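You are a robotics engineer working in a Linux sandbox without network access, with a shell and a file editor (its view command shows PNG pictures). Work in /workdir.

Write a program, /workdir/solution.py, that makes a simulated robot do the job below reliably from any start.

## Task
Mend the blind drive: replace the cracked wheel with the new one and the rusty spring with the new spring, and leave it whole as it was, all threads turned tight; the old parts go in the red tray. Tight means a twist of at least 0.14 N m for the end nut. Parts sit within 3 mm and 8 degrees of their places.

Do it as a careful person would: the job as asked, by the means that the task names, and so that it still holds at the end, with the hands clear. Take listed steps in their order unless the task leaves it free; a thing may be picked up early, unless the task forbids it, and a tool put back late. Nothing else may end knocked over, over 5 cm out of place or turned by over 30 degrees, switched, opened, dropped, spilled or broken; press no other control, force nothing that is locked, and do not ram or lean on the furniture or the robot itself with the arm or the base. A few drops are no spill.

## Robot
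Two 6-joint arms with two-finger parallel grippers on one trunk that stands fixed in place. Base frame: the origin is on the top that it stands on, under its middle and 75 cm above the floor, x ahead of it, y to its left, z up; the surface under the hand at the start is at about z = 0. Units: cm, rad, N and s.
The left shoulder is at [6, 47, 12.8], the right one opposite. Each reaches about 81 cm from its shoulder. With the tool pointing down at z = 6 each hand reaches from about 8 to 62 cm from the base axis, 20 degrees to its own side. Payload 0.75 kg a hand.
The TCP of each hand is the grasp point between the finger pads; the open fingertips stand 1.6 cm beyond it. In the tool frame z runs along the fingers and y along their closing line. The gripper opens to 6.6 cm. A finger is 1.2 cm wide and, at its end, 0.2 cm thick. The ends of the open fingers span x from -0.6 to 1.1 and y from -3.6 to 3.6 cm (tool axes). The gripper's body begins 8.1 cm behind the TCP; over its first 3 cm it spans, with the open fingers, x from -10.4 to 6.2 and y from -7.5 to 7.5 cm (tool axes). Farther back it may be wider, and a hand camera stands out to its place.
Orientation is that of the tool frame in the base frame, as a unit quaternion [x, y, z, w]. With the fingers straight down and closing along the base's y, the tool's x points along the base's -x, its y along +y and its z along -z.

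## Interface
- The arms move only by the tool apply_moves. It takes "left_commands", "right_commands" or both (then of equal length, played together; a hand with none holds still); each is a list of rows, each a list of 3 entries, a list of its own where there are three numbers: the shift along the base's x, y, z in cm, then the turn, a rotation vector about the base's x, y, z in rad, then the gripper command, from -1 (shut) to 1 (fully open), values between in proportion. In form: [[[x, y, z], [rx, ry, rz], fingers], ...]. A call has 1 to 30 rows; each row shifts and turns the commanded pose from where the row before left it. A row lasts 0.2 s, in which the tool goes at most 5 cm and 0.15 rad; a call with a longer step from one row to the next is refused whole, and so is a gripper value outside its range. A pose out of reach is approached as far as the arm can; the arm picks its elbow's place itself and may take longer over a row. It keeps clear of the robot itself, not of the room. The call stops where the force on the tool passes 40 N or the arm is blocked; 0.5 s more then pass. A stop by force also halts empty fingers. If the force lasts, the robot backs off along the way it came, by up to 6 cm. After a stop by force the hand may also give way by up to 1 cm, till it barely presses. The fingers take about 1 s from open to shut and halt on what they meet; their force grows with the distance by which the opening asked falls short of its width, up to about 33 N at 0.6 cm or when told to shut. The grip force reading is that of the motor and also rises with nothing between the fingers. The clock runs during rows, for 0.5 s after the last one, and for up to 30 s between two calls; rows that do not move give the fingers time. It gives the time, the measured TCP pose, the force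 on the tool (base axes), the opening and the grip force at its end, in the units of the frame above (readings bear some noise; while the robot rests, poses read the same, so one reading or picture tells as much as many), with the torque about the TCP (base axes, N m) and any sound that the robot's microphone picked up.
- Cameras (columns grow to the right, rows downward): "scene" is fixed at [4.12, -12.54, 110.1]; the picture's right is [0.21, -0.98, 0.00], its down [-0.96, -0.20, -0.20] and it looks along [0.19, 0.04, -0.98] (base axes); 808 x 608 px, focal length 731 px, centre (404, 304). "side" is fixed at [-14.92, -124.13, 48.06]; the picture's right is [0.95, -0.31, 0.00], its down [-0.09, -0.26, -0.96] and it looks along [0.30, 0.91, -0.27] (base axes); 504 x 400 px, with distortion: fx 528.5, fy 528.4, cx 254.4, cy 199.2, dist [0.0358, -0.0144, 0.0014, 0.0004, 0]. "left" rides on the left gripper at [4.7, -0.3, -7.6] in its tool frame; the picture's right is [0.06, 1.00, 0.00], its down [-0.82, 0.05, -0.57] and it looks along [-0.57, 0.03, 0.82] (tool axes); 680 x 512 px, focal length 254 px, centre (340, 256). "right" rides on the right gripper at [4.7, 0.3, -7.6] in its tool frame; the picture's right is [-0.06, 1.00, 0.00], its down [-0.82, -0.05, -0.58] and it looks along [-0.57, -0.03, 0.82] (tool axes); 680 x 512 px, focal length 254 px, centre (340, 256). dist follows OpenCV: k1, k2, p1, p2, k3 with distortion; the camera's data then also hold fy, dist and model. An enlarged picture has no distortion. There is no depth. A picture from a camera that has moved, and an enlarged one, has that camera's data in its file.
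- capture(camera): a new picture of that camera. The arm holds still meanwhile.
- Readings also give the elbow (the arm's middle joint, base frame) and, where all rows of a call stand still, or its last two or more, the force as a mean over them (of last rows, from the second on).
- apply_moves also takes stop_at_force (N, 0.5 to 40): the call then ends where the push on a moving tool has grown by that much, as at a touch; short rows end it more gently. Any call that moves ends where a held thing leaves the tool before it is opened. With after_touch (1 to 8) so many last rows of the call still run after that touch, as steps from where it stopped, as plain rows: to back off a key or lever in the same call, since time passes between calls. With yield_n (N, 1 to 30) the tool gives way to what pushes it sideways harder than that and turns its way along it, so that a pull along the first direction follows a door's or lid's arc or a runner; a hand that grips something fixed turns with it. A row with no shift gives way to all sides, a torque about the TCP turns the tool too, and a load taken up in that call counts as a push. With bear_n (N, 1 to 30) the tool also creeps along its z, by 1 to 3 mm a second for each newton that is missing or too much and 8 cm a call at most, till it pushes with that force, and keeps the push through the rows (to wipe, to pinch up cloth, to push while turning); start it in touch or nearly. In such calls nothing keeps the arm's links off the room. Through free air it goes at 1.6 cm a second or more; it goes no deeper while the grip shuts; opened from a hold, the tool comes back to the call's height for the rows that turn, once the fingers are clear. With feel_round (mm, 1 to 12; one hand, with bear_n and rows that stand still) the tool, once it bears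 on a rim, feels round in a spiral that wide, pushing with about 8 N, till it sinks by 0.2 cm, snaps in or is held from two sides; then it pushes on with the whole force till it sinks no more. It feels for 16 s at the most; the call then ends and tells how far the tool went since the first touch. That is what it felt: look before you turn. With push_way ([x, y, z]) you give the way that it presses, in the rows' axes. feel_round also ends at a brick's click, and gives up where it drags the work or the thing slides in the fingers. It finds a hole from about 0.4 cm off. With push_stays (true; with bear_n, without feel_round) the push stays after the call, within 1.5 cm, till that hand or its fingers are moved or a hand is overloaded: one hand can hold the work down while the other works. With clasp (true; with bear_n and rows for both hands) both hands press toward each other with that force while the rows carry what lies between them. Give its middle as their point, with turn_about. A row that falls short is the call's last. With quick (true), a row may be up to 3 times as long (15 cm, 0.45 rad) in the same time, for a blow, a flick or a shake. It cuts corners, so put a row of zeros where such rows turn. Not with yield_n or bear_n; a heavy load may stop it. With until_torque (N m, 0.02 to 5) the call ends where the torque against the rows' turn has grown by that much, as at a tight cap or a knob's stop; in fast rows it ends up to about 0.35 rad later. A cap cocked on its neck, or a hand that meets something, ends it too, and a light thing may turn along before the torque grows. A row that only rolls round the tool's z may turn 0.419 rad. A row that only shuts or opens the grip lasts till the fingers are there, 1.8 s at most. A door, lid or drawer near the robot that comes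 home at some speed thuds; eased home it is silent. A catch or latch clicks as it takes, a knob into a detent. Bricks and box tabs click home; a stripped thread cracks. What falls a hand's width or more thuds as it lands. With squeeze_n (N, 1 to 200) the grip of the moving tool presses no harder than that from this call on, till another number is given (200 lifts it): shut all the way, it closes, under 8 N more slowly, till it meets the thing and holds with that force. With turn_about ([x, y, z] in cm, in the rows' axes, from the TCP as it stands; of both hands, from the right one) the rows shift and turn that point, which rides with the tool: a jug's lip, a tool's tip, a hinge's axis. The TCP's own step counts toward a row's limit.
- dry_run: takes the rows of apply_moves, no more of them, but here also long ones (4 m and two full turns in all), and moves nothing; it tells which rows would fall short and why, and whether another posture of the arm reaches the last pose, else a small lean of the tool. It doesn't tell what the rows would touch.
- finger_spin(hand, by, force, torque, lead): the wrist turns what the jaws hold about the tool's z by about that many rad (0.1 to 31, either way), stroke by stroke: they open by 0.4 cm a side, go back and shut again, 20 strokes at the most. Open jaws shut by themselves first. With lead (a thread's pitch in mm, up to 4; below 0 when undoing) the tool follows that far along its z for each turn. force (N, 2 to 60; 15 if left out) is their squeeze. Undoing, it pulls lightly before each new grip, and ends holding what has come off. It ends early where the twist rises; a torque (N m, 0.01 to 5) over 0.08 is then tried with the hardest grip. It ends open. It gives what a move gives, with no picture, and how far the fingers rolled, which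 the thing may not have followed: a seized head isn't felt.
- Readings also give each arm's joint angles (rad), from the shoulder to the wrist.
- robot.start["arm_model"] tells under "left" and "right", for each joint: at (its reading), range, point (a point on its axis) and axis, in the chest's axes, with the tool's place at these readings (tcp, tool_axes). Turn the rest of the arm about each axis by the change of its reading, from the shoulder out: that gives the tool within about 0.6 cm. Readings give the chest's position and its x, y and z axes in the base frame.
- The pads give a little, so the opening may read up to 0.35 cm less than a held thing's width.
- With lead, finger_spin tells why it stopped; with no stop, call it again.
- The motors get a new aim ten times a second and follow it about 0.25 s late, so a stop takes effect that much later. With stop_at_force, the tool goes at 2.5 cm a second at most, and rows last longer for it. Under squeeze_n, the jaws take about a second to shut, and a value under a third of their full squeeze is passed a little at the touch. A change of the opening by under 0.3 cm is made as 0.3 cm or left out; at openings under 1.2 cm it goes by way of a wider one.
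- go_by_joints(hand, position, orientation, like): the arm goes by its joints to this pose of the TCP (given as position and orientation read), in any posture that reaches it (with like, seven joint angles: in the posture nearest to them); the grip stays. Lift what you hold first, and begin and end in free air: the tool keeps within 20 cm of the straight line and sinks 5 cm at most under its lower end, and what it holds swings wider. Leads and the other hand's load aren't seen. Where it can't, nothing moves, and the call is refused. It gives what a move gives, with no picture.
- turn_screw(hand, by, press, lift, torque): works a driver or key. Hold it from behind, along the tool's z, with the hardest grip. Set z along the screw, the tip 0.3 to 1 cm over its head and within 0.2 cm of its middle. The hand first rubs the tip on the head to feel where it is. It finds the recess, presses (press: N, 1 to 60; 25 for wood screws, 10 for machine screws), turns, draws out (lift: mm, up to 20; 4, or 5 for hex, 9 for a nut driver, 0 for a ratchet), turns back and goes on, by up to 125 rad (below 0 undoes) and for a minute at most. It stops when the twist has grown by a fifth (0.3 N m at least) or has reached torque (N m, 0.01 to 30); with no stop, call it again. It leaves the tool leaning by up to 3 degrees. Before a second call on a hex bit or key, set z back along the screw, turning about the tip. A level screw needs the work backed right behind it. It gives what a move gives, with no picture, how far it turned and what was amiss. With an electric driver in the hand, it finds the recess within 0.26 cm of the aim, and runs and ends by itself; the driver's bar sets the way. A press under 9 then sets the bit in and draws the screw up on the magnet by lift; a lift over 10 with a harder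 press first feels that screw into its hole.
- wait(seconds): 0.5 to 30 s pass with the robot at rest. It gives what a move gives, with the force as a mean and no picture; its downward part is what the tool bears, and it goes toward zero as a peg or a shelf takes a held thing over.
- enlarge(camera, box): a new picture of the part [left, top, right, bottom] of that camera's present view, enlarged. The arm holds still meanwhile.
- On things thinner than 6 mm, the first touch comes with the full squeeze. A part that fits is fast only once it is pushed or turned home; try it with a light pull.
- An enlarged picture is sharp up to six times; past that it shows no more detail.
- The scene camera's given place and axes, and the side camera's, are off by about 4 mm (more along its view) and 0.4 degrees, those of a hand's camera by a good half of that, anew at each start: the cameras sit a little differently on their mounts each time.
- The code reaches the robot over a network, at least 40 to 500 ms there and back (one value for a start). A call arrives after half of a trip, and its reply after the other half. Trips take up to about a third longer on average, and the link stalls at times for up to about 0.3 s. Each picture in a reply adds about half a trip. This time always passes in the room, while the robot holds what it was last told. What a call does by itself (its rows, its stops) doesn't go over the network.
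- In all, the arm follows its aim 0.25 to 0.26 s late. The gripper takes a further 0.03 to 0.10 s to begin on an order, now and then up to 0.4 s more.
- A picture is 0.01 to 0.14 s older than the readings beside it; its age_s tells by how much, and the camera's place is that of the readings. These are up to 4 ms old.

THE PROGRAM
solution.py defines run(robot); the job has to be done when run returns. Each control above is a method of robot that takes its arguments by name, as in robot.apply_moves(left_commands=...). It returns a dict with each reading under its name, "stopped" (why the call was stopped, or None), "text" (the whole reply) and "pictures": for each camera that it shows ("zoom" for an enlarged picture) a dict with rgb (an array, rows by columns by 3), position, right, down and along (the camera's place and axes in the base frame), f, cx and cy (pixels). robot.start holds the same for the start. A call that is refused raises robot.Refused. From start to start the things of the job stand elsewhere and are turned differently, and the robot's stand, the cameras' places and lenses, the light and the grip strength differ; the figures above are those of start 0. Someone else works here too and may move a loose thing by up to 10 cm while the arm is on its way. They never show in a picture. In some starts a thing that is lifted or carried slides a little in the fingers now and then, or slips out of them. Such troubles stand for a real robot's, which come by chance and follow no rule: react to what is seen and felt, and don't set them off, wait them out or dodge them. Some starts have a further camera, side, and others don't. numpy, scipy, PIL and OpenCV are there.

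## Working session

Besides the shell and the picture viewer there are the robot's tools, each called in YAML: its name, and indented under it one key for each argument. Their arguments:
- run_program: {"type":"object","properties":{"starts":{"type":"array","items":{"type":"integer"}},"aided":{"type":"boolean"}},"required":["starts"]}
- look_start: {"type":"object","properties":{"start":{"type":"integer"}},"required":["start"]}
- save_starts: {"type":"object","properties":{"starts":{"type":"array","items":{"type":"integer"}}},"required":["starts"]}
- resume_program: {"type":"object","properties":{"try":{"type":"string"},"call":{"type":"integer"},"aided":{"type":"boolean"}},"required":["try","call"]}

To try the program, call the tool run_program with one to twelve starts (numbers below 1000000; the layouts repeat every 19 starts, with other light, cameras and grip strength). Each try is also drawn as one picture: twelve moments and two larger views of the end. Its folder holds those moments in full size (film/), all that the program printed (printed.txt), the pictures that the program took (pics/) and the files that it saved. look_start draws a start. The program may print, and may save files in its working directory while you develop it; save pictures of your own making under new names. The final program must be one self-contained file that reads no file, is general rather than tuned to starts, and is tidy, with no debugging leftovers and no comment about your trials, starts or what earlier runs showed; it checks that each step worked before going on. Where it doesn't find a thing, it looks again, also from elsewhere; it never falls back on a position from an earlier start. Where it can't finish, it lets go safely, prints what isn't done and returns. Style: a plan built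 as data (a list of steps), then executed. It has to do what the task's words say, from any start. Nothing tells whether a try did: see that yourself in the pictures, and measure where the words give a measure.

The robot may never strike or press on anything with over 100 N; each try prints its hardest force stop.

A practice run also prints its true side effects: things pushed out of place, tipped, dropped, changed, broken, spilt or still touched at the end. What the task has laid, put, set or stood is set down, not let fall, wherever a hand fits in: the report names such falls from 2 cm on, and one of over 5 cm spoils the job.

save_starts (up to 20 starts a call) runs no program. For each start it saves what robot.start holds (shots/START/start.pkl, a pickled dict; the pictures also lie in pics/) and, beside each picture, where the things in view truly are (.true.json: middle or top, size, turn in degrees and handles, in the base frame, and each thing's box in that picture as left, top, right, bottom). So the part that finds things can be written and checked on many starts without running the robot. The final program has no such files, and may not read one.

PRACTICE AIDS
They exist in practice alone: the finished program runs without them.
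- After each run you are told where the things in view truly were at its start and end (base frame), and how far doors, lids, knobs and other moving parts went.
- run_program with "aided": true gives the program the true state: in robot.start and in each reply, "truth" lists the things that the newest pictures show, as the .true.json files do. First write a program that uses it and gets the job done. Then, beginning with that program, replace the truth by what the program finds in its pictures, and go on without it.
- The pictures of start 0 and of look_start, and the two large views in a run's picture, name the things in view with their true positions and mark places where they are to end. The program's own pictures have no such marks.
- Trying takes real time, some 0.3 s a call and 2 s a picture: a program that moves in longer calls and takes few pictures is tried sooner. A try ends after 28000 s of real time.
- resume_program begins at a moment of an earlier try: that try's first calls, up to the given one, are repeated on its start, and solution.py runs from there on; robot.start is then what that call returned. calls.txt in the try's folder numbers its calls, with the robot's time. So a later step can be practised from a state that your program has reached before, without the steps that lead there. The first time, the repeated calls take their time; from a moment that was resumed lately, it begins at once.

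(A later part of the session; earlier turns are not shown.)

```bash
cd /workdir && cat src/f_bench.py
```

```text
# ---------------------------------------------------------------- what is where

CELL = 0.4
AREA = grid(np.arange(6, 50, CELL), np.arange(-48, 52, CELL))      # the part of the table that the arms work on
LOOKOUTS = [(28, 0.3), (28, 1.0), (44, 1.0), (44, 0.45)]           # distance from the shoulder, angle inward
LEANS = (0, 0.15, -0.15, 0.3, -0.3, 0.5, -0.5)
LEAN_GAIN = 6                       # how much farther a leaning hand reaches with ease


@dataclass(eq=False)
class Part:
    name: str
    shape: Shape
    warm: bool                      # brown or yellow, rather than grey or white
    place: str = 'unknown'          # or: pin, hand, table, tray
    pose: np.ndarray = None         # in the frame of the block, of the hand, or else of the base

    def looks_right(self, picture, fit, support):
        if fit.support < support:
            return False
        colours, seen = picture.colours(apply(fit.pose, self.shape.skin(picture.eye(fit.pose))))
        red, _, blue = colours[seen].sum(0)
        return seen.any() and (red > 1.08 * blue) == self.warm


def tray_in(picture, yaw):
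    """The pose, turned within a right angle of yaw, at which the tray covers the most red; None if too little."""
    colours, seen = picture.colours(AREA + [0, 0, MAT + TRAY_RIM - 0.4])
    votes = np.where(colours[..., 0] > 1.35 * colours[..., 1:].max(-1), 1, -1).astype(np.float32) * seen
    around, most, best = grid(*[np.arange(-21, 22) * CELL] * 2), 0.3, None
    for turn in yaw + np.arange(-30, 30) * np.pi / 60:
        stencil = np.clip((TRAY_HALF - abs(around @ rot([0, 0, turn]))[..., :2]).min(-1) / CELL + 0.5, 0, 1)
        shares = cv2.filter2D(votes, -1, stencil / stencil.sum(), borderType=cv2.BORDER_CONSTANT)
        if shares.max() > most:
            most, best = shares.max(), shift(*AREA.reshape(-1, 3)[shares.argmax(), :2], MAT) @ spin(turn)
    return best


def room_in(picture):
    """For each cell of the area, how far the plain ground round it reaches."""
    colours, seen = picture.colours(AREA + [0, 0, MAT])
    tone = cv2.GaussianBlur(np.log(colours + 15), (0, 0), 0.6)
    plain = cv2.morphologyEx(tone, cv2.MORPH_GRADIENT, np.ones((3, 3))).max(-1) < 0.2
    return cv2.distanceTransform((seen & plain).astype(np.uint8), cv2.DIST_L2, 5) * CELL


def tiles(spacing):
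    places = grid(np.arange(6 + spacing / 2, 48, spacing), np.arange(spacing / 2 - 46, 50, spacing))
    return [shift(x, y, MAT) for x, y, _ in places.reshape(-1, 3)]


class Bench:
    """What is known of the things on the table, and the looks that keep it up to date."""

    def __init__(self, robot):
        self.robot = robot
        self.arms = [Arm(robot, side) for side in ('left', 'right')]
        self.calibration = Calibration(self.arms)
        self.introduced = set()                     # the arms that have seen the block where it now stands
        self.active = set(self.arms)                # the arms that are not at home
        self.tray, self.tray_known = spin(np.pi / 2), False
        self.parts = {name: Part(name, shape, warm, *(('pin', shift(z=shape.seat)) if fitted else ()))
                      for name, shape, warm, fitted in PARTS}

    @property
    def block(self):
        return self.calibration.block

    def at(self, *places):
        return [part for part in self.parts.values() if part.place in places]

    def nearest_arm(self, frame):
        return max(self.arms, key=lambda arm: arm.spare(frame[:3, 3] + WRIST))

    def pin_tubes(self, skip=None):
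        """The solids on the pin's axis, in the block's frame."""
        return [tube for part in self.at('pin') if part is not skip for tube in part.shape.tubes_at(part.pose[2, 3])]

    def obstacles(self, skip):
        loose = [apply(part.pose, part.shape.rims()) for part in self.at('table', 'tray') if part is not skip]
        return np.vstack([TRUNK_POINTS, apply(self.block, BLOCK_POINTS), apply(self.tray, TRAY_POINTS), *loose])

    def hand_for(self, arm, part, frame):
        """The hand pose for a part at frame that is in range and clear of things, with little roll or lean."""
        grasps = [inv(part.pose)] if part is arm.load else [part.shape.grasp(lean) for lean in LEANS]
        obstacles, boxes = self.obstacles(part), gripper_boxes(part.shape.width + 1.4)

        def merit(hand):
            points = apply(inv(hand), obstacles)
            clear = min(norm(points - np.clip(points, *box), axis=1).min() for box in boxes)
            roll = step_between(arm.facing(apply(hand, -WRIST)), hand)[5]
            return (min(clear, 2) + 4 * min(arm.spare(apply(hand, -WRIST)), 0)
                    - 0.3 * abs(roll) - 8 * lean_of(inv(frame) @ hand))

        return max((frame @ spin(step * np.pi / 6) @ grasp for step in range(12) for grasp in grasps), key=merit)

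    # ------------------------------------------------------------ taking turns

    def send_home(self, but=None):
        for arm in self.arms:
            if arm in self.active and arm is not but:
                arm.travel(arm.facing(arm.polar(22, 0.15, 21)))
                self.active.remove(arm)

    def call_up(self, arm):
        """Give an arm the table to itself."""
        self.send_home(but=arm)
        self.active.add(arm)

    def use(self, arm):
        """Call up an arm and see that it is calibrated on the block."""
        if self.block is None:
            self.find_block()
        self.call_up(arm)
        if arm not in self.introduced:
            arm.travel(arm.raised(arm.facing(self.block[:3, 3]), 19.6, 3))
            turns = [flip + turn for flip in (0, np.pi) for turn in (-0.1, -0.05, 0, 0.05, 0.1)]
            guesses = [shift(z=z) @ self.block @ spin(turn) for turn in turns for z in (-1, 0, 1)]
            self.take_bearings(arm, arm.look(), guesses, 5)
            self.see_block(arm)
            self.introduced.add(arm)

    # ------------------------------------------------------------ searching the whole area

    def scene(self):
        return Picture.of(self.robot.capture(camera='scene')['pictures']['scene'])

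    def overviews(self, enlarged=False):
        """Pictures of the area: from the scene camera, then from each hand at its lookouts."""
        self.send_home()
        if enlarged:
            shot = self.robot.start['pictures']['scene']
            lens = shot['f'], np.array([shot['cx'], shot['cy']]), np.array(shot['rgb'].shape[1::-1])
            for low, high in ((-2, 46), (-42, 6)):
                self.send_home()
                box = enlarged_box(apply(inv(Picture.of(shot).camera), corners((9, low, 0), (45, high, 3))), *lens)
                yield Picture.of(self.robot.enlarge(camera='scene', box=box)['pictures']['zoom'])
        else:
            yield self.scene()
        for arm, (distance, angle) in product(self.arms, LOOKOUTS):
            self.call_up(arm)
            arm.travel(arm.facing(arm.polar(distance, angle, 22)))
            yield arm.past_load(arm.look())

    def find_block(self):
        for picture in self.overviews():
            spacing = np.clip(0.16 * picture.camera[2, 3], 6, 14)
            guesses = [tile @ spin(step * np.pi / 24) for tile in tiles(spacing) for step in range(48)]
            fits = picture.search(block_outline(self.pin_tubes()), guesses, 0.6 * spacing, (2, 2, 1, .05, .05, .1), 20)
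            if fits and fits[0].support > 0.7 and fits[0].count > 200:
                self.calibration.block = shift(z=MAT - fits[0].pose[2, 3]) @ upright(fits[0].pose)
                self.calibration.doubt_block(1, 0.05)
                return
        raise Trouble('the block is nowhere to be seen')

    def find_tray(self):
        for picture in self.overviews():
            if self.note_tray(picture):
                return
        raise Trouble('the tray is nowhere to be seen')

    def note_tray(self, picture):
        tray = tray_in(picture, rotvec(self.tray[:3, :3])[2])
        self.tray_known = tray is not None
        if self.tray_known:
            for part in self.at('tray'):
                part.pose = tray @ inv(self.tray) @ part.pose
            self.tray = tray
        return self.tray_known

    def find_part(self, part):
        """Search for a part, and confirm each sighting from close by."""
        wrong = []
        for picture in self.overviews(enlarged=True):
            picture = picture.without(*[apply(self.block, body) for body in BLOCK_BODIES])
            fits = picture.coarser(16, AREA.mean((0, 1))).search(part.shape.outline(), tiles(5), 3,
                                                                 (1, 1, 0.3, 0.15, 0.15, 0.001), 30)
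            fits = [fit for fit in fits if fit.count > 70 and part.looks_right(picture, fit, 0.45)]
            for fit in fits[:4]:
                if all(norm(fit.pose[:2, 3] - place) > 3 for place in wrong):
                    part.pose = upright(fit.pose)
                    if self.inspect(self.nearest_arm(part.pose), part):
                        return
                    wrong.append(fit.pose[:2, 3])
        raise Trouble(f'the {part.name} is nowhere to be seen')

    def free_spot(self, part, holder, taker):
        """A plain place, well away from all else, where one arm can put a part and it or the other can take it."""
        places, radius = AREA + [0, 0, MAT], part.shape.radius
        clear = cKDTree(self.obstacles(part)[:, :2]).query(AREA[..., :2])[0] - radius
        from_pin = norm(places - self.block[:3, 3], axis=-1)
        spare = {arm: arm.spare(places + WRIST + [0, 0, 6]) for arm in self.arms}
        allowed = ((clear > 2) & (from_pin > 9) & (spare[holder] > 0) & (spare[taker] > 1 - LEAN_GAIN)
                   & (AREA[..., 0] < 39) & (abs(AREA[..., 1]) < 44))
        in_the_way = sum(np.clip(spare[arm] + 8, 0, 4) for arm in self.arms if arm not in (holder, taker))
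        merit = (np.minimum(clear, 6) + np.minimum(spare[holder], 2) + np.minimum(spare[taker], 2)
                 - 0.7 * in_the_way - 0.06 * from_pin)
        for wanted in (2.0, 1.0):
            room = room_in(self.scene().without(*[body for arm in self.arms for body in arm.bodies()])) - radius
            fits = allowed & (room > wanted)
            if fits.any():
                return places[fits][(merit + 1.5 * np.minimum(room, 3.5))[fits].argmax()]
            self.send_home()
        raise Trouble(f'there is no room for the {part.name}')

    # ------------------------------------------------------------ close looks

    def take_bearings(self, arm, picture, guesses, reach):
        """Fit the block in a hand's picture and correct the calibration by it."""
        fit = arm.past_load(picture).lock(block_outline(self.pin_tubes()), guesses, reach,
                                          (2, 2, 2, 0.1, 0.1, 0.1), (11, 40))
        if fit.support < 0.5 or fit.count < 100:
            self.calibration.block, self.introduced = None, set()
            raise Trouble('the block is not where it was')
        if abs(step_between(self.block, fit.pose)[5]) > np.pi / 2:
            self.calibration.block = self.block @ spin(np.pi)
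        self.calibration.update(arm, fit)

    def see_block(self, arm):
        """Take bearings from an enlarged picture of the block, which also shows any held part."""
        points = [apply(self.block, body) for body in BLOCK_BODIES]
        held = [apply(arm.hand @ arm.load.pose, arm.load.shape.rims(0.4))] if arm.load else []
        picture = arm.look(np.vstack(points + held))
        self.take_bearings(arm, picture, [self.block @ spin(turn) for turn in (-0.05, 0, 0.05)], 1.5)
        picture.camera = arm.camera
        return picture

    def see_guard(self, arm):
        """Tells whether the chain guard lies in its place."""
        picture = arm.past_load(arm.look(apply(self.block, BLOCK_BODIES[1]))).coarser(40, self.block[:3, 3])
        return picture.fit(guard_outline, self.block, (5, 4, 3, 2), (0.05, 0.05, 0.03, 0.003, 0.003, 0.003)).support > 0.6

    def measure(self, picture, part, guesses, reach, others=()):
        """The pose of a part that lies within reach of a guess, or None."""
        shape = part.shape
        turns = np.arange(8) * np.pi / 40 if shape.lobed else [0]
        fit = picture.lock(shape.outline(others), [guess @ spin(turn) for guess in guesses for turn in turns], reach,
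                           (0.5, 0.5, 0.5, 0.08, 0.08, 0.3 if shape.lobed else 0.001), (25, 55))
        return fit.pose if fit.count > 30 and part.looks_right(picture, fit, 0.5) else None

    def see_on_pin(self, arm, part, rises=(0,)):
        """Look at the block and measure a part on top of its stack. Tells whether the part is there."""
        self.calibration.doubt_block(0.15, 0.01)
        picture, height = self.see_block(arm), part.pose[2, 3]
        others = [(radius, low - height, high - height, bore) for radius, low, high, bore in BARE_PIN]
        seen = self.measure(picture, part, [self.block @ shift(z=rise) @ part.pose for rise in rises], 0.3, others)
        if seen is None or norm((inv(self.block) @ seen)[:2, 3]) > 0.4:
            return False
        part.pose = inv(self.block) @ seen
        return True

    def see_in_hand(self, arm):
        """Look at the block and measure how the held part sits in the fingers."""
        part, picture = arm.load, self.see_block(arm)
        slides = [shift(z=z) @ part.pose @ pose(rot(inv(part.pose)[:3, 1] * tilt))
                  for z in (0, 0.5) for tilt in (-0.2, 0, 0.2)]
        seen = self.measure(picture, part, [arm.hand @ slide for slide in slides], 0.6)
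        if seen is None:
            raise Trouble(f'the {part.name} is not seen in the fingers')
        part.pose = inv(arm.hand) @ seen

    def inspect(self, arm, part, reach=2.5):
        """Measure a loose part from just above it. Tells whether it is there."""
        self.use(arm)
        arm.asked = FULL_OPENING
        arm.travel(arm.raised(self.hand_for(arm, part, upright(part.pose)), 7.0))
        tilts = [np.eye(4)] + [pose(rot(rot([0, 0, step * np.pi / 3]) @ [0.22, 0, 0])) for step in range(6)]
        seen = self.measure(arm.look(apply(part.pose, part.shape.rims(reach))), part,
                            [upright(part.pose) @ tilt for tilt in tilts], reach)
        if seen is None:
            part.place = 'unknown'
            return False
        in_tray = (abs((inv(self.tray) @ seen)[:2, 3]) < TRAY_HALF).all()
        part.place, part.pose = 'tray' if in_tray else 'table', seen if tilt_of(seen) > 0.09 else upright(seen)
        return True
```

```bash
cd /workdir && cat src/g_work.py ex5.py
```

```text
# ---------------------------------------------------------------- handling the parts

SQUEEZE, FULL_SQUEEZE = 20, 200     # N
PITCH = 0.125
STROKE = 5.6
TWIST = 0.9
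NUT_RUN = 0.72                      # how far the nut rises till it is off its thread
TRAY_SLOTS = {SPRING: 3.3, WHEEL: -2.3}


class Fitter(Bench):
    def bring(self, part, goal):
        """Get a part from wherever it is onto the pin, the table or the tray."""
        troubles = 0
        for _ in range(20):
            try:
                if part.place == goal:
                    return
                self.advance(part, goal)
            except (Trouble, self.robot.Refused) as trouble:
                troubles += 1
                print(f'{part.name}: {trouble}')
                self.recover()
                if troubles == 6:
                    break
        raise Trouble(f'the {part.name} did not get to the {goal}')

    def advance(self, part, goal):
        """Do the next thing that brings a part nearer to its goal."""
        if self.block is None:
            return self.find_block()
        if not self.tray_known:
            return self.find_tray()
        if part.place == 'unknown':
            return self.find_part(part)
        if part.place == 'pin':
            return self.take_off_pin(self.nearest_arm(self.block), part)
        holder = next((arm for arm in self.arms if arm.load is part), None)
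        giver = holder if goal == 'table' else self.nearest_arm(self.block if goal == 'pin' else self.tray)
        if holder is None:
            reaches = giver.spare(part.pose[:3, 3] + WRIST + [0, 0, 6]) > -LEAN_GAIN
            return self.pick_up(giver if reaches else self.nearest_arm(part.pose), part)
        self.use(holder)
        if goal == 'table' or holder is not giver or goal == 'pin' and lean_of(part.pose) > 0.25:
            return self.set_down(holder, shift(*self.free_spot(part, holder, giver)))
        return self.put_on_pin(holder) if goal == 'pin' else self.put_in_tray(holder)

    def recover(self):
        """Take stock of what the hands hold, and raise them."""
        for arm in self.active:
            arm.set_fingers(0 if arm.load else min(arm.opening + 1.2, FULL_OPENING))
            if arm.load and not self.holds(arm, arm.load):
                arm.load.place, arm.load = 'unknown', None
            if arm.hand[2, 3] < CRUISE - 0.5:
                arm.move(arm.raised(arm.hand, CRUISE), pace=1, free=False)
            if not arm.load:
                arm.set_fingers(FULL_OPENING)

    # ------------------------------------------------------------ gripping and letting go

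    @staticmethod
    def holds(arm, part):
        return abs(arm.opening - part.shape.width) < 0.35

    def check_hold(self, arm):
        if not self.holds(arm, arm.load):
            raise Trouble('it is not in the fingers')

    def grip(self, arm, part, hand, heights, squeeze=SQUEEZE):
        """Come down round a part and shut the fingers on it."""
        arm.asked = part.shape.width + 1.4
        arm.approach(hand, heights)
        arm.set_fingers(0, squeeze_n=squeeze)
        if not self.holds(arm, part):
            raise Trouble('the fingers missed it')

    @staticmethod
    def take_up(arm, part, where):
        """Count a gripped part as held; the fingers have centred it."""
        part.place, part.pose, arm.load = 'hand', inv(arm.hand) @ where, part
        part.pose[1, 3] = 0

    @staticmethod
    def let_go(arm, place, frame=np.eye(4)):
        part, arm.load = arm.load, None
        part.place, part.pose = place, inv(frame) @ arm.hand @ part.pose
        arm.set_fingers(part.shape.width + 1.3)

    # ------------------------------------------------------------ table and tray

    def pick_up(self, arm, part):
        if not self.inspect(arm, part):
            raise Trouble('it is not where it was')
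        above = part.shape.height - part.shape.tip + 0.7
        self.grip(arm, part, self.hand_for(arm, part, part.pose), (above, 0.9, 0.3, 0))
        self.take_up(arm, part, part.pose)
        arm.move(shift(z=4) @ arm.hand, pace=1.5)
        self.check_hold(arm)

    def set_down(self, arm, frame):
        part = arm.load
        hand = self.hand_for(arm, part, frame)
        arm.travel(shift(z=4.5) @ hand)
        arm.approach(hand, (1.0,))
        self.check_hold(arm)
        if not arm.touch_down(shift(z=0.1) @ hand, MAT + 0.6):
            raise Trouble('it met no ground')
        self.let_go(arm, 'table')
        arm.move(shift(z=part.shape.height - part.shape.tip + 1) @ arm.hand, pace=1)
        if not self.inspect(arm, part, 1.0):
            raise Trouble('it is not where it was set down')

    def put_in_tray(self, arm):
        arm.travel(arm.raised(arm.facing(self.tray[:3, 3]) @ shift(x=-2), CRUISE + 4.5))
        self.check_hold(arm)
        if not self.note_tray(arm.past_load(arm.look())):
            raise Trouble('the tray is not where it was')
        self.set_down(arm, self.tray @ shift(TRAY_SLOTS[arm.load.shape], 0, TRAY_FLOOR))

    # ------------------------------------------------------------ the pin

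    def over_pin(self, arm, height, roll=0.0):
        return arm.facing(self.block[:3, 3] + [0, 0, height], roll)

    def look_down_pin(self, arm, part, roll=None, rises=(0,)):
        """Stand over the pin with open fingers and measure the part on top of the stack."""
        arm.asked = FULL_OPENING
        hand = self.over_pin(arm, PIN_TOP + FINGER_END + 1.6, roll or 0.0)
        arm.travel(pose(arm.hand[:3, :3], hand[:3, 3]) if roll is None else hand)
        if not self.see_on_pin(arm, part, rises):
            raise Trouble('it is not seen on the pin')

    def on_axis(self, arm, height):
        """The hand pose that has the held part on the pin's axis at a height, turned as it is now."""
        turn = upright(inv(self.block) @ arm.hand @ arm.load.pose)[:3, :3]
        return self.block @ pose(turn, (0, 0, height)) @ inv(arm.load.pose)

    def slide_to(self, arm, height, stage):
        """Slide the held part along the pin, correcting the hand's place after each stage of about so many cm."""
        start = (inv(self.block) @ arm.hand @ arm.load.pose)[2, 3]
        for level in np.linspace(start, height, int(abs(height - start) / stage) + 2)[1:]:
            goal = self.on_axis(arm, level)
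            arm.move(goal, pace=0.4 * stage, free=False)
            if arm.hand[2, 3] > goal[2, 3] + 0.4:
                raise Trouble('it caught on the pin')

    def lower_to_seat(self, arm):
        seat = arm.load.shape.seat + NUT_RUN * (arm.load.shape is NUT)
        self.slide_to(arm, seat + 0.4, 1.1)
        arm.touch_down(self.on_axis(arm, seat + 0.1), 0.3)
        self.let_go(arm, 'pin', self.block)
        arm.move(arm.raised(arm.hand, MAT + PIN_TOP + FINGER_END + 1), pace=1.5)

    def take_off_pin(self, arm, part):
        self.use(arm)
        if part.shape is NUT:
            self.unscrew(arm, part)
        else:
            self.look_down_pin(arm, part, -TWIST / 2)
            height = max(part.shape.seat, part.pose[2, 3] - 0.15)
            self.grip(arm, part, self.over_pin(arm, height + part.shape.hold, -TWIST / 2), (2.2, 1, 0.3, 0))
            self.take_up(arm, part, self.block @ shift(z=height))
            arm.roll(TWIST, 1.8, TWIST / 28)        # a slow, twisting start leaves the part beneath behind
        if part.shape is WHEEL:
            self.slide_to(arm, WHEEL.seat + 4.5, 2)
            if not self.see_guard(arm):
                self.lower_to_seat(arm)
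                raise Trouble('the chain guard came up with it')
        self.slide_to(arm, CRUISE - MAT - part.shape.hold, 2)
        self.check_hold(arm)
        self.calibration.doubt_block(0.15, 0.01)
        self.see_in_hand(arm)

    def put_on_pin(self, arm):
        part = arm.load
        arm.travel(self.hand_for(arm, part, self.block @ shift(z=CRUISE - MAT - part.shape.hold)))
        self.check_hold(arm)
        self.see_in_hand(arm)
        arm.approach(self.on_axis(arm, PIN_TOP), (1.3, 0.7))
        self.see_in_hand(arm)
        arm.approach(self.on_axis(arm, PIN_TOP), (0.5, 0.3, 0.15))
        self.lower_to_seat(arm)
        self.look_down_pin(arm, part)
        if part.shape is not NUT and abs(part.pose[2, 3] - part.shape.seat) > 0.28:
            self.take_off_pin(arm, part)
            raise Trouble('it did not go down to its seat')

    # ------------------------------------------------------------ the nut

    def grip_nut(self, arm, nut, roll, first):
        """Centre the hand on the pin at one end of the wrist's travel, and shut it on the nut."""
        if first:
            self.look_down_pin(arm, nut, roll, (0, NUT_RUN / 2, NUT_RUN))
        else:
            arm.set_fingers(NUT.width + 1.4)
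            arm.roll(roll - arm.joints[5])
            if not self.see_on_pin(arm, nut):
                raise Trouble('it is not seen on the pin')
        hand = self.over_pin(arm, nut.pose[2, 3] + NUT.hold + 0.05, roll)
        self.grip(arm, nut, hand, (1.6, 0.7, 0.2, 0) if first else (0, 0), FULL_SQUEEZE)

    def unscrew(self, arm, nut):
        """Turn the nut stroke by stroke till it follows a light pull."""
        lead = PITCH * STROKE / (2 * np.pi)
        for stroke in range(12):
            self.grip_nut(arm, nut, -STROKE / 2, stroke == 0)
            arm.move(shift(z=0.06) @ arm.hand, free=False)
            if stroke == 0:
                arm.roll(0.6, turn_a_row=0.06)
            arm.roll(STROKE / 2 - arm.joints[5], lead)
            nut.pose = shift(z=lead) @ nut.pose
            if nut.pose[2, 3] > NUT.seat + NUT_RUN - 0.2:
                low = arm.hand
                arm.move(shift(z=0.3) @ low, free=False)
                if arm.hand[2, 3] > low[2, 3] + 0.14:
                    return self.take_up(arm, nut, shift(z=arm.hand[2, 3] - low[2, 3]) @ self.block @ nut.pose)
                arm.move(shift(z=-0.03) @ low, free=False)
        raise Trouble('it does not come off its thread')

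    def screw_down(self, arm, nut):
        """Turn the nut stroke by stroke till its twist rises."""
        for stroke in range(12):
            self.grip_nut(arm, nut, STROKE / 2, stroke == 0)
            arm.move(shift(z=-0.08) @ arm.hand, free=False)
            if arm.roll(-STROKE / 2 - arm.joints[5], -PITCH * STROKE / (2 * np.pi), 0.14, until_torque=0.08):
                return
            nut.pose = shift(z=-PITCH * STROKE / (2 * np.pi)) @ nut.pose
        raise Trouble('it does not run down its thread')
def run(robot):
    F=Fitter(robot)
    for name,goal in [('end nut','table'),('brass collar','table'),('tube adapter','table'),('rusty spring','tray'),('cracked wheel','tray'),('new wheel','pin'),('new spring','pin'),('tube adapter','pin'),('brass collar','pin'),('end nut','pin')]:
        F.bring(F.parts[name],goal)
    save(F); say('screw down'); a=F.nearest_arm(F.block); nut=F.parts['end nut']; lead=PITCH*STROKE/2/np.pi
    for stroke in range(12):
        F.grip_nut(a,nut,STROKE/2,stroke==0); z=nut.pose[2,3]
        a.move(shift(z=-.08)@a.hand,free=False)
        stop=a.roll(-STROKE/2-a.joints[5],-lead,.05 if z<NUT.seat+.2 else .25,until_torque=.08)
        say('stroke',stroke,'nut z %.3f'%z,'q %.3f'%a.joints[5],'twist %.3f'%a.twist,'hand z %.3f'%a.hand[2,3],stop,F.robot.last['stopped'])
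        nut.pose=shift(z=-PITCH*(STROKE/2-a.joints[5])/2/np.pi)@nut.pose
        if stop and nut.pose[2,3]<NUT.seat+.1: break
    def yaw(): return np.degrees(rotvec(F.block[:3,:3])[2])
    def ramp(step,lim,n):
        for k in range(n):
            a.roll(step); say('  q %.4f aim %.4f twist %.3f'%(a.joints[5],a.aim[5],a.twist),a.opening)
            if abs(a.twist)>lim: break
    for k in range(2): a.set_fingers(0); say('held q %.4f twist %.3f'%(a.joints[5],a.twist))
    for lim,n in((.3,15),(.5,15)):
        save(F); F.grip_nut(a,nut,1.0,False); say('nut z %.3f yaw %.2f block yaw %.2f'%(nut.pose[2,3],rotvec(nut.pose[:3,:3])[2],yaw()),F.block[:2,3],'twist %.3f'%a.twist)
        ramp(-.03,lim,n)
    F.grip_nut(a,nut,-1.0,False); say('nut z %.3f yaw %.2f block yaw %.2f'%(nut.pose[2,3],rotvec(nut.pose[:3,:3])[2],yaw()),F.block[:2,3])
    ramp(.03,9,20)
    F.recover(); F.see_on_pin(a,nut); say('nut z %.3f yaw %.2f block yaw %.2f'%(nut.pose[2,3],rotvec(nut.pose[:3,:3])[2],yaw()))
```

```bash
cd /workdir && cat devkit.py lib.py show.py ed.py build.py fake.py
```

```text
import pickle,os,time
np.set_printoptions(suppress=True,linewidth=200,precision=2)
class Recorder:
    def __init__(s,robot,first=0):
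        s.robot,s.start,s.Refused,s.n,s.log,s.t=robot,robot.start,robot.Refused,first,[],0
    def __getattr__(s,name):
        if name.startswith('__') or name=='robot': raise AttributeError(name)
        def call(**k):
            r=getattr(s.robot,name)(**k); s.n+=1; s.t=r.get('time_s',s.t); s.last=r if 'stopped' in r and 'left_opening' in r else getattr(s,'last',None)
            s.log.append((s.n,name,k,{a:b for a,b in r.items() if a!='pictures'}))
            with open('log.pkl','ab') as f: pickle.dump(s.log[-1],f)
            if r.get('stopped'): print('   STOP',s.n,r['stopped'])
            return r
        return call
    def __reduce__(s): return (dict,())
DEV=dict(views=0,robot=None,quiet=False)
def say(*a):
    r=DEV['robot']; print('[%d %.0fs]'%(r.n,r.t),*a,flush=True)
def trace(*a):
    with open('trace.txt','a') as f: print('[%d]'%DEV['robot'].n,*a,file=f)
def keep(tag,pic,**more):
    DEV['views']+=1
    pickle.dump(dict(tag=tag,jpg=cv2.imencode('.png',pic.rgb)[1],focal=pic.focal,centre=pic.centre,camera=pic.camera,open=cv2.imencode('.png',pic.open)[1],call=DEV['robot'].n,**more),open('v%03d.pkl'%DEV['views'],'wb'))
class _P(pickle.Pickler):
    def reducer_override(s,o):
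        if isinstance(o,type) and globals().get(o.__name__) is o and o.__module__ not in('builtins','numpy') and not o.__module__.startswith(('scipy','itertools')): return (eval,('CLASSES[%r]'%o.__name__,))
        if isinstance(o,Shape): return (eval,('CLASSES[%r]'%[k for k in('WHEEL','SPRING','ADAPTER','COLLAR','NUT') if globals()[k] is o][0],))
        return NotImplemented
def save(fitter):
    _P(open('s%d.pkl'%fitter.robot.n,'wb')).dump(dict(F=fitter,scene=fitter.robot.start['pictures']['scene']))
def restore(path,robot=None):
    import builtins; builtins.CLASSES=globals(); S=pickle.load(open(path,'rb'))
    if robot is None: return S
    F=S['F']; F.robot=DEV['robot']=Recorder(robot,int(path.split('/s')[-1][:-4])); F.robot.start=dict(robot.start,pictures=dict(scene=S['scene']))
    for a in F.arms: a.robot=F.robot
    return F
MM=np.array([10,10,10,57.3,57.3,57.3])
def hook(cls,name):
    def deco(f):
        old=getattr(cls,name); setattr(cls,name,lambda s,*a,**k:f(old,s,*a,**k)); return f
    return deco
@hook(Arm,'move')
def _(old,a,*g,**k):
    try: old(a,*g,**k)
    finally: trace(a.side[0],'move',g[-1][:3,3],'' if k.get('free',True) else 'touch','miss',(gap(a.hand,g[-1])*MM).round(1),'F',np.array(a.robot.last[a.side+'_wrist_force']).round(),'open',a.opening)
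@hook(Arm,'roll')
def _(old,a,angle,*g,**k):
    h=a.hand; r=old(a,angle,*g,**k); trace(a.side[0],'roll %.2f'%angle,'to %.3f'%a.joints[5],'went',(gap(a.hand,h)*10)[:3].round(1),'twist %.3f'%a.twist,'F',np.array(a.robot.last[a.side+'_wrist_force']).round(),'open',a.opening,r); return r
@hook(Arm,'set_fingers')
def _(old,a,*g,**k):
    old(a,*g,**k); trace(a.side[0],'fingers',g,a.opening)
@hook(Picture,'lock')
def _(old,p,outline,guesses,*a):
    f=old(p,outline,guesses,*a)
    if DEV['robot'] is not None and outline is not finger_outline:
        import sys; who=sys._getframe(2); part=who.f_locals.get('part'); tag=(part.name+' '+who.f_back.f_code.co_name) if part else 'block'
        g=min(guesses,key=lambda g:norm(step_between(g,f.pose)*[1,1,1,9,9,9]))
        trace('   see',tag,'%.2f %d'%(f.support,f.count),'at',f.pose[:3,3],'tilt',np.degrees(f.pose[:2,2]).round(1),'off',(gap(f.pose@shift(z=0 if part else 10),g@shift(z=0 if part else 10))*MM).round(1))
        keep(tag,p,pose=f.pose,guesses=guesses,edges=outline(p.eye(f.pose)),support=f.support)
    return f
@hook(Picture,'fit')
def _(old,p,outline,guess,*a):
    f=old(p,outline,guess,*a)
    if outline is guard_outline and DEV['robot'] is not None:
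        trace('   see guard %.2f %d'%(f.support,f.count),(gap(f.pose,guess)*MM).round(1)); keep('guard',p,pose=f.pose,edges=outline(None),support=f.support)
    return f
@hook(Fitter,'advance')
def _(old,F,part,goal):
    save(F); trace('=====',part.name,part.place,'->',goal); say(part.name,part.place,'->',goal); old(F,part,goal)
@hook(Bench,'note_tray')
def _(old,F,p):
    r=old(F,p); trace('   tray',r,F.tray[:3,3],np.degrees(rotvec(F.tray[:3,:3])[2]).round()); keep('tray',p,pose=F.tray,edges=np.c_[TRAY_POINTS,np.tile([1,0,0],(len(TRAY_POINTS),1))],support=r); return r
@hook(Bench,'free_spot')
def _(old,F,*a):
    r=old(F,*a); trace('   spot',r); return r
@hook(Bench,'__init__')
def _(old,F,robot):
    DEV['robot']=None; old(F,Recorder(robot)); DEV['robot']=F.robot
import glob,pickle,json,sys
for _f in sorted(glob.glob('/workdir/src/[a-y]_*.py')): exec(compile(open(_f).read(),_f,'exec'),globals())
from dev import start,truth,load,up
from PIL import Image
np.set_printoptions(suppress=True,linewidth=200,precision=3)
def draw(pic,outline,T,sc=1,g=0.7,col=(0,255,0),im=None):
    if im is None:
        im=(255*(pic.rgb/255.)**g).astype(np.uint8); im[...,2]=np.where(pic.open>0,im[...,2],np.minimum(im[...,2].astype(int)+50,255)); im=cv2.resize(im,None,fx=sc,fy=sc,interpolation=cv2.INTER_CUBIC)
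    if outline is None: return im
    _,px,n=pic.trace(outline,T)
    if len(px)==0: return im
    o,s=pic.edges_across(px,n,2); ok=((abs(o)<1)&(s>1.5)).any(1)
    for u,k in zip(px,ok): cv2.circle(im,tuple(np.round(((u+.5)*sc-.5)*8).astype(int)),8,col if k else (255,0,0),-1,cv2.LINE_AA,3)
    return im
def sheet(ims,cols,out='/workdir/tmp/a.png',labels=None,scale=1):
    h=max(i.shape[0] for i in ims); w=max(i.shape[1] for i in ims); W=np.zeros((h*((len(ims)+cols-1)//cols),w*cols,3),np.uint8)
    for k,i in enumerate(ims):
        i=np.ascontiguousarray(i)
        if labels: cv2.putText(i,str(labels[k]),(4,18),0,.6,(255,255,0),1,cv2.LINE_AA)
        W[h*(k//cols):h*(k//cols)+i.shape[0],w*(k%cols):w*(k%cols)+i.shape[1]]=i
    if scale!=1: W=cv2.resize(W,None,fx=scale,fy=scale,interpolation=cv2.INTER_AREA)
    Image.fromarray(W).save(out)
def views(run):
    out=[]
    for f in sorted(glob.glob((run if run[0]=='/' else f'/workdir/runs/{run}')+'/v*.pkl')):
        d=pickle.load(open(f,'rb')); d['file']=f[-7:-4]
        if 'jpg' in d: d['rgb']=cv2.imdecode(d['jpg'],1); d['pic']=Picture(d['rgb'],d['focal'],d['centre'],d['camera'],cv2.imdecode(d['open'],0))
        else: d['pic']=Picture(d['rgb'],d['focal'],d['centre'],d['camera']).without(*[apply(d['camera'],b) for b in d['blind']])
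        out.append(d)
    return out
def g7(im): return (255*(im/255.)**.7).astype(np.uint8)

def tr(i,name): return [x for c in('scene','left','right','side') for x in json.load(open(f'/workdir/shots/{i}/pics/000_{c}.true.json'))['things'] if x['name']==name and 'centre' in x][0]
def trT(i,name):
    t=tr(i,name); return shift(*t['centre'][:2],t['foot_top_z'][0])@spin(np.radians(t['yaw']))
# show.py run filter [cols scale] : views with their fitted outlines
import sys,re; from lib import *
V=[v for v in views(sys.argv[1]) if re.search(sys.argv[2],v['file']+' '+v['tag'])]
ims=[draw(v['pic'],lambda e:v['edges'],v['pose']) for v in V]
sheet(ims,int(sys.argv[3]) if len(sys.argv)>3 else 4,labels=['%s %s %.2f'%(v['file'],v['tag'],v['support']) for v in V],scale=float(sys.argv[4]) if len(sys.argv)>4 else .7); print(len(V))
def edit(p,*pairs):
    p='/workdir/'+p; s=open(p).read()
    for a,b in pairs:
        assert s.count(a)==1,(p,a,s.count(a))
        s=s.replace(a,b)
    open(p,'w').write(s)
def between(p,a,b,new):
    p='/workdir/'+p; s=open(p).read(); i=s.index(a); j=s.index(b,i) if b else len(s); open(p,'w').write(s[:i]+new+s[j:])
import sys,glob
fs=sys.argv[1:] or sorted(glob.glob('/workdir/src/[a-y]_*.py'))
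src='\n\n'.join(open(f).read().rstrip('\n')+'\n' for f in fs)
open('/workdir/solution.py','w').write(src)
compile(src,'solution.py','exec')
# offline stand-in: fake.py start [event ...]; events: move:NAME:call:dx:dy  slip:NAME:z  slide:NAME
import sys,os,shutil,types,time; sys.path.insert(0,'/workdir')
from lib import *
rng=np.random.default_rng(int(os.environ.get('SEED',0)))
def ring(r,z,d=0,n=40):
    t=np.arange(n)*2*np.pi/n; R=r+d*np.cos(10*t); return np.c_[R*np.cos(t),R*np.sin(t),z+0*t]
def rect(x0,x1,y0,y1,z): return np.array([(x0,y0,z),(x1,y0,z),(x1,y1,z),(x0,y1,z)],float)
def loft(lo,hi,ilo=None,ihi=None):
    F=[[hi]+([ihi] if ihi is not None else []),[lo]+([ilo] if ilo is not None else [])]
    for a,b in((lo,hi),(ilo,ihi)):
        if a is not None: F+=[[np.array([a[k-1],a[k],b[k],b[k-1]])] for k in range(len(a))]
    return F
def tube(r,l,h,b=0): return loft(ring(r,l),ring(r,h),*((ring(b,l),ring(b,h)) if b else ()))
def box(x0,x1,y0,y1,l,h): return loft(rect(x0,x1,y0,y1,l),rect(x0,x1,y0,y1,h))
MESH={WHEEL:tube(2.397,.05,1,.633)+tube(1.347,1,2.6,.633),SPRING:tube(.88,.26,1.6,.68),ADAPTER:loft(ring(1.809,0),ring(1.768,3.5),ring(1.45,0),ring(.647,3.5)),
 COLLAR:tube(1.298,.03,.85,.626),NUT:loft(ring(1.408,.085,.08,80),ring(1.313,1.415,.075,80),ring(.429,.085),ring(.429,1.4))}
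COL={'cracked wheel':(150,145,105),'new wheel':(170,185,200),'rusty spring':(80,50,40),'new spring':(130,150,160),'tube adapter':(105,120,128),'brass collar':(130,120,55),'end nut':(50,58,62)}
BLOCK=[(box(-6.94,6.94,-4.94,4.94,0.06,2.13),(40,52,72)),(box(-3.587,3.587,-3.594,4.125,2.45,2.46)+box(-3.587,3.587,4.125,4.389,2.2,4.458)+box(-5.776,5.776,-.795,.795,2.42,2.428),(110,125,140)),
 (tube(2.844,2.5,3.914,2.5),(170,185,195)),(tube(.6,2.5,8.4)+tube(.42,8.4,10.17)+tube(.304,10.17,10.28),(140,155,170))]
TRAY=loft(rect(-6.5,6.5,-5,5,0),rect(-6.5,6.5,-5,5,2.2),rect(-6.1,6.1,-4.6,4.6,0),rect(-6.1,6.1,-4.6,4.6,2.2))+box(-6.1,6.1,-4.6,4.6,0,.4)
def render(cam,f,c,size,things):
    W,H=size; im=np.full((H,W,3),(130,148,166),np.float32); Z=np.full((H,W),1e9,np.float32); V=inv(cam); L=V[:3,:3]@unit(np.array([.3,.2,1.]))
    for T,faces,col in things:
        M=V@T
        for face in faces:
            P=[apply(M,p) for p in face]
            if P[0][:,2].min()<1:
                if len(P)>1 or P[0][:,2].max()<1: continue
                Q=[]
                for a,b in zip(np.roll(P[0],1,0),P[0]):
                    if (a[2]<1)!=(b[2]<1): Q.append(a+(b-a)*(1-a[2])/(b[2]-a[2]))
                    if b[2]>=1: Q.append(b)
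                P=[np.array(Q)]
            px=[c+f*p[:,:2]/p[:,2:] for p in P]; lo=np.maximum(np.floor(px[0].min(0)),0).astype(int); hi=np.minimum(np.ceil(px[0].max(0))+1,size).astype(int)
            if (hi<=lo).any(): continue
            k=len(P[0]); n=unit(np.cross(P[0][k//3]-P[0][0],P[0][2*k//3]-P[0][0])); m=np.zeros((hi[1]-lo[1],hi[0]-lo[0]),np.uint8)
            cv2.fillPoly(m,[np.round((p-lo)*16).astype(np.int32) for p in px],1,8,4)
            d=(n@P[0][0])/(n[0]*(np.arange(lo[0],hi[0])-c[0])[None]/f+n[1]*(np.arange(lo[1],hi[1])-c[1])[:,None]/f+n[2]+1e-9)
            z=Z[lo[1]:hi[1],lo[0]:hi[0]]; ok=(m>0)&(d<z)&(d>0); z[ok]=d[ok]; im[lo[1]:hi[1],lo[0]:hi[0]][ok]=np.array(col)*(.5+.5*abs(n@L))
    return im
class Fake:
    class Refused(Exception): pass
    def __init__(s,i,events):
        s.start=start(i); s.n=0; s.t=0; s.pics=0; s.events=[e.split(':') for e in events]; s.A={h:Arm(s,h) for h in('left','right')}
        s.K={h:a.chain for h,a in s.A.items()}; s.q={h:a.joints for h,a in s.A.items()}; s.cmd={h:s.K[h].tool for h in s.K}; s.g={h:6.6 for h in s.K}; s.held={h:None for h in s.K}
        s.off={h:rng.normal(size=6)*np.radians([.6,.6,.6,2.5,2.5,2]) for h in s.K}; s.twist=0
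        s.T={'block':trT(i,'blind bracket block'),'tray':trT(i,'red tray')}; s.shape={n:sh for n,sh,_,_ in PARTS}
        try: s.mat=trT(i,'green work board')
        except IndexError: s.mat=shift(28.2,-.7)@spin(np.radians(-93))
        for n,sh,_,on in PARTS:
            if on: s.T[n]=s.T['block']@shift(z=sh.seat)
            else: s.T[n]=shift(*tr(i,n)['centre'][:2],0); s.T[n][2,3]=s.support(n,s.T[n])
        if tr(i,'new wheel')['tilt']>5: s.T['new wheel']=s.T['new wheel']@pose(rot([0,-.24,0]))
        s.turned=0.
    def hand(s,h): return s.K[h].place(s.q[h]+s.off[h])
    def support(s,n,T):
        b=(inv(s.T['block'])@T)[:3,3]; r=norm(b[:2])
        if r<.3: return MAT+s.shape[n].seat+(NUT_RUN if n=='end nut' else 0)
        if r<1.5 and b[2]>9: return MAT+PIN_TOP
        if (abs((inv(s.T['tray'])@T)[:2,3])<(6,4.5)).all(): return 1.
        return MAT*(abs((inv(s.mat)@T)[:2,3])<(35,15)).all()
    def engaged(s): return s.turned<NUT_RUN/PITCH*2*np.pi
    def step(s,h):
        K=s.K[h]; a=K.solve(s.cmd[h],s.q[h]); assert abs(a[5])<3.054 and a[2]>.1 and a[0]<1.34,(a,s.cmd[h]); old=s.q[h]
        a=K.solve(s.cmd[h]@pose(rot(rng.normal(size=3)*.002)),a)-np.array([0,-18,-8,0,-2,0])*1e-3; b=np.array([6.5,11,8,2,2,6])*1e-3
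        s.q[h]=np.clip(old,a-b,a+b); s.twist=0
        if s.held[h]:
            n,G=s.held[h]; T=s.hand(h)@G; want=max(s.support(n,T),T[2,3]); d=(s.q[h]-old)[5]
            on=norm((T-s.T['block'])[:2,3])<.5
            if n=='end nut' and on and (s.engaged() or d<-.02 and T[2,3]<MAT+NUT.seat+NUT_RUN+.1):
                if s.turned+d<-.5: d=-.5-s.turned; s.q[h][5]=old[5]+d; s.twist=.4+min((old[5]+d-a[5])*15,.3)
                s.turned=min(s.turned+d,NUT_RUN/PITCH*2*np.pi+.01); s.twist=s.twist or -np.sign(d)*(.07+max(-s.turned,0)*.66); want=MAT+NUT.seat+s.turned*PITCH/2/np.pi
            if abs(want-T[2,3])>1e-6: s.q[h]=K.solve(shift(z=want-T[2,3])@K.place(s.q[h]),s.q[h])
            s.T[n]=s.hand(h)@G
            if n=='end nut' and s.engaged(): s.T[n]=shift(*s.T['block'][:2,3],want)@upright(pose(s.T[n][:3,:3]))
            for e in s.events:
                if e[0]=='slip' and e[1]==n and s.T[n][2,3]>float(e[2]) and (len(e)<4 or not on):
                    s.events.remove(e); s.drop(h,1.5*(not on)); s.g[h]=0; print('** slip',n,s.T[n][:3,3]); return 'a held thing left the tool'
                if e[0]=='slide' and e[1]==n and s.T[n][2,3]>12: s.events.remove(e); s.held[h]=(n,shift(.1,0,.3)@pose(rot([0,.15,0]))@G); print('** slide',n)
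        H=s.hand(h); assert H[2,3]>1.3,H
        P=np.vstack([apply(s.T['block'],BLOCK_POINTS),apply(s.T['tray'],TRAY_POINTS),TRUNK_POINTS]); p=apply(inv(H),P)
        if norm((H-s.T['block'])[:2,3])>1 and min(norm(p-np.clip(p,*bx),axis=1).min() for bx in gripper_boxes(s.g[h]))<1e-6: print('!! touch',h,s.n,H[:3,3])
        if norm(s.hand('left')[:3,3]-s.hand('right')[:3,3])<20: print('!! hands close',s.n)
    def drop(s,h,scatter=0):
        n,G=s.held[h]; s.held[h]=None; T=upright(s.T[n]); T[:2,3]+=rng.normal(size=2)*scatter
        if not(n=='end nut' and s.engaged()):
            z=s.support(n,T)
            if T[2,3]-z>.5: print('!! fall',n,round(T[2,3]-z,1))
            T[2,3]=z
        if norm((T-s.T['block'])[:2,3])<.3: T[:2,3]=s.T['block'][:2,3]
        s.T[n]=T
    def fingers(s,h,o):
        if s.held[h]:
            if o>s.g[h]: s.drop(h); s.g[h]=o
            return
        s.g[h]=o
        for n,sh in s.shape.items():
            G=inv(s.hand(h))@s.T[n]
            if o<sh.width and abs(G[0,3])<.6 and abs(G[1,3])<.8 and abs(G[2,3]-sh.hold)<.4:
                if abs(G[:2,3]).max()>.25: print('!! off-centre grip',n,G[:3,3])
                G[1,3]=0; s.held[h]=(n,G); s.g[h]=sh.width
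    def reply(s,stopped=None):
        s.n+=1; r=dict(stopped=stopped,text='',time_s=s.t)
        for e in list(s.events):
            if e[0]=='move' and s.n>=int(e[2]):
                s.events.remove(e); M=shift(float(e[3]),float(e[4])); print('** moved',e)
                for n in s.shape:
                    if n!=e[1] and e[1] in('block','tray') and norm((s.T[n]-s.T[e[1]])[:2,3])<5 and s.T[n][2,3]<11 and not any(x and x[0]==n for x in s.held.values()): s.T[n]=M@s.T[n]
                s.T[e[1]]=M@s.T[e[1]]
        for h in s.K:
            T=s.K[h].place(s.q[h]); q=s.q[h]
            r.update({h+'_position':T[:3,3],h+'_orientation':Rotation.from_matrix(T[:3,:3]).as_quat(),h+'_joint angles':np.insert(q*s.K[h].signs,2,0),h+'_opening':s.g[h],h+'_wrist_torque':(-T[:3,2]*s.twist).tolist(),h+'_wrist_force':[0,0,0],h+'_gripper_force':0,h+'_elbow':s.elbow(h)})
        return r
    def elbow(s,h):
        K=s.K[h]; F=np.eye(4)
        for k in(0,1): R=rot(K.axes[k]*(s.q[h]-K.rest)[k]); F=F@pose(R,K.points[k]-R@K.points[k])
        return apply(F,K.points[2])
    def apply_moves(s,left_commands=None,right_commands=None,**k):
        assert set(k)<={'squeeze_n','until_torque'}
        for h,rows in(('left',left_commands),('right',right_commands)):
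            if rows is None: continue
            assert 1<=len(rows)<=30; json.dumps(rows); s.t+=.8
            for d,w,g in rows:
                assert norm(d)<=5 and (norm(w)<=.15 or norm(w)<=.419 and norm(np.cross(w,s.cmd[h][:3,2]))<.002) and -1<=g<=1,(d,w,g)
                s.cmd[h]=pose(rot(w)@s.cmd[h][:3,:3],s.cmd[h][:3,3]+d); s.fingers(h,3.3*(g+1)); stop=s.step(h); s.t+=.2
                if s.twist>k.get('until_torque',9)+.07: stop='torque'
                if stop: s.cmd[h]=s.K[h].place(s.q[h]); return s.reply(stop)
        return s.reply()
    def go_by_joints(s,hand,position,orientation): s.cmd[hand]=pose(Rotation.from_quat(orientation).as_matrix(),position); s.step(hand); return s.reply()
    def wait(s,**k): return s.reply()
    def capture(s,camera,box=None):
        d=dict(s.start['pictures'][camera]); size=np.array(d['rgb'].shape[1::-1]); s.n+=1; s.pics+=1
        if camera in s.K:
            T=s.K[camera].place(s.q[camera])@inv(s.A[camera].told_mount); d.update(position=T[:3,3],right=T[:3,0],down=T[:3,1],along=T[:3,2]); cam=s.hand(camera)@inv(s.A[camera].mount)
        else: cam=shift(.6,-.6)@Picture.of(d).camera
        if box:
            b=np.array(box,float); assert (b[:2]>=0).all() and (b[2:]<=size).all(); k=(size/(b[2:]-b[:2])).min(); size=np.round((b[2:]-b[:2])*k).astype(int)
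            d.update(f=d['f']*k,cx=(d['cx']-b[0])*k,cy=(d['cy']-b[1])*k)
        things=[(s.mat,globals()['box'](-35,35,-15,15,0,.6),(57,83,77)),(s.T['tray'],TRAY,(115,42,40)),(np.eye(4),tube(5.5,0,5),(70,75,85))]+[(s.T['block'],m,c) for m,c in BLOCK]+[(s.T[n],MESH[sh],COL[n]) for n,sh in s.shape.items()]
        from scipy.spatial import ConvexHull
        for h,a in s.A.items():
            for B in [apply(s.hand(h),(b-b.mean(0))*.93+b.mean(0)) for b in finger_bodies(s.g[h])]+([] if h==camera else [np.vstack([p+corners((-3,)*3,(3,)*3) for p in pq]) for W in [[a.shoulder,s.elbow(h),apply(s.hand(h),(0,0,-20)),apply(s.hand(h),(0,0,-10))]] for pq in zip(W,W[1:])]):
                things.append((np.eye(4),[[B[t]] for t in ConvexHull(B).simplices],(35,38,42)))
        im=render(cam,2*d['f'],np.array([d['cx'],d['cy']])*2-.5,size*2,things); im=cv2.resize(im,None,fx=.5,fy=.5,interpolation=cv2.INTER_AREA)
        d['rgb']=np.clip(im+rng.normal(size=im.shape),0,255).astype(np.uint8)
        return dict(pictures={camera:d,'zoom':d})
    enlarge=capture
if __name__=='__main__':
    out='/tmp/fk'+sys.argv[1]; shutil.rmtree(out,ignore_errors=True); os.makedirs(out); os.chdir(out)
    m=types.ModuleType('sol'); sys.modules['sol']=m; exec(compile(open('/workdir/solution.py').read(),'/workdir/solution.py','exec'),m.__dict__)
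    f=Fake(int(sys.argv[1]),sys.argv[2:]); t0=time.time(); m.run(f)
    print('calls',f.n,'pictures',f.pics,'sim %.0f s'%f.t,'real %.0f s'%(time.time()-t0),'nut turned %.2f'%f.turned)
    print('; '.join('%s %s'%(n,(inv(f.T['tray' if n[0] in'cr' else 'block'])@f.T[n])[:3,3].round(2)) for n in f.shape))
```

```bash
cd /workdir && ls runs runs/013_start19 | head -120; python3 show.py 013_start19 'spring' 4 .7; grep -n "spring" runs/013_start19/trace.txt
```

```text
runs:
002_start0
003_start0
004_start0
005_start0
006_start0
007_start0
008_start0
009_start0
010_start0
011_start1
011_start4
012_start4
013_start19
013_start22

runs/013_start19:
calls.txt
film
film.png
log.pkl
pics
printed.txt
s0.pkl
s101.pkl
s112.pkl
s125.pkl
s137.pkl
s150.pkl
s161.pkl
s173.pkl
s185.pkl
s210.pkl
s234.pkl
s258.pkl
s282.pkl
s297.pkl
s308.pkl
s317.pkl
s328.pkl
s332.pkl
s340.pkl
s351.pkl
s359.pkl
s382.pkl
s386.pkl
s395.pkl
s418.pkl
s426.pkl
s447.pkl
s455.pkl
s474.pkl
s483.pkl
s494.pkl
s5.pkl
s511.pkl
s573.pkl
s588.pkl
s6.pkl
s77.pkl
s89.pkl
solution.py
trace.txt
v001.pkl
v002.pkl
v003.pkl
v004.pkl
v005.pkl
v006.pkl
v007.pkl
v008.pkl
v009.pkl
v010.pkl
v011.pkl
v012.pkl
v013.pkl
v014.pkl
v015.pkl
v016.pkl
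v017.pkl
v018.pkl
v019.pkl
v020.pkl
v021.pkl
v022.pkl
v023.pkl
v024.pkl
v025.pkl
v026.pkl
v027.pkl
v028.pkl
v029.pkl
v030.pkl
v031.pkl
v032.pkl
v033.pkl
v034.pkl
v035.pkl
v036.pkl
v037.pkl
v038.pkl
v039.pkl
v040.pkl
v041.pkl
v042.pkl
v043.pkl
v044.pkl
v045.pkl
v046.pkl
v047.pkl
v048.pkl
v049.pkl
v050.pkl
v051.pkl
v052.pkl
v053.pkl
v054.pkl
v055.pkl
v056.pkl
v057.pkl
10
150:[137] ===== rusty spring pin -> tray
153:[139]    see rusty spring see_on_pin 0.78 104 at [36.71 16.52  5.87] tilt [-1.   0.1] off [-0.1  0.  -0.8 -0.1 -1.   0. ]
165:[150]    see rusty spring see_in_hand 0.62 74 at [36.66 16.5  13.88] tilt [-0.7 -0.3] off [-0.4  0.1 -0.2  0.2 -1.   0. ]
166:[150] ===== rusty spring hand -> tray
176:[161]    see rusty spring inspect 0.61 104 at [23.89  5.11  0.65] tilt [-0.1 -0.1] off [ 1.  -0.5  0.3  0.1 -0.1  0.1]
177:[161] ===== rusty spring table -> tray
183:[167]    see rusty spring inspect 0.72 123 at [23.37  4.5   0.53] tilt [0.1 0.3] off [-5.2 -6.1 -1.2 -0.3  0.1  0. ]
190:[173] ===== rusty spring hand -> tray
201:[185]    see rusty spring inspect 0.68 116 at [ 19.35 -24.85   1.15] tilt [0.3 0.4] off [ 1.   1.   2.7 -0.4  0.3  0. ]
412:[382] ===== new spring unknown -> pin
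415:[386]    see new spring inspect 0.70 119 at [25.46 -0.56  0.34] tilt [-0.1 -0.9] off [-9.  -2.5 -2.5  0.9 -0.1  0. ]
416:[386] ===== new spring table -> pin
419:[389]    see new spring inspect 0.65 88 at [25.46 -1.19  0.39] tilt [-11.8  15.3] off [ 0.  -6.3  0.4 -9.1 -1.3 -1.4]
426:[395] ===== new spring hand -> pin
429:[397]    see new spring see_in_hand 0.65 90 at [36.49 15.48 13.69] tilt [ 12.3 -10.1] off [ 0.3 -4.3 -1.5  0.3  6.3  1.1]
433:[400]    see new spring see_in_hand 0.70 99 at [36.66 15.82 11.08] tilt [-4.8  1. ] off [ 3.4 -1.6 -0.7 -1.5 -5.   0. ]
449:[415]    see new spring see_on_pin 0.36 48 at [36.31 16.03  4.44] tilt [-1.5 -6.1] off [ 1.  -0.4 -8.6  5.3 -2.  -0.1]
```

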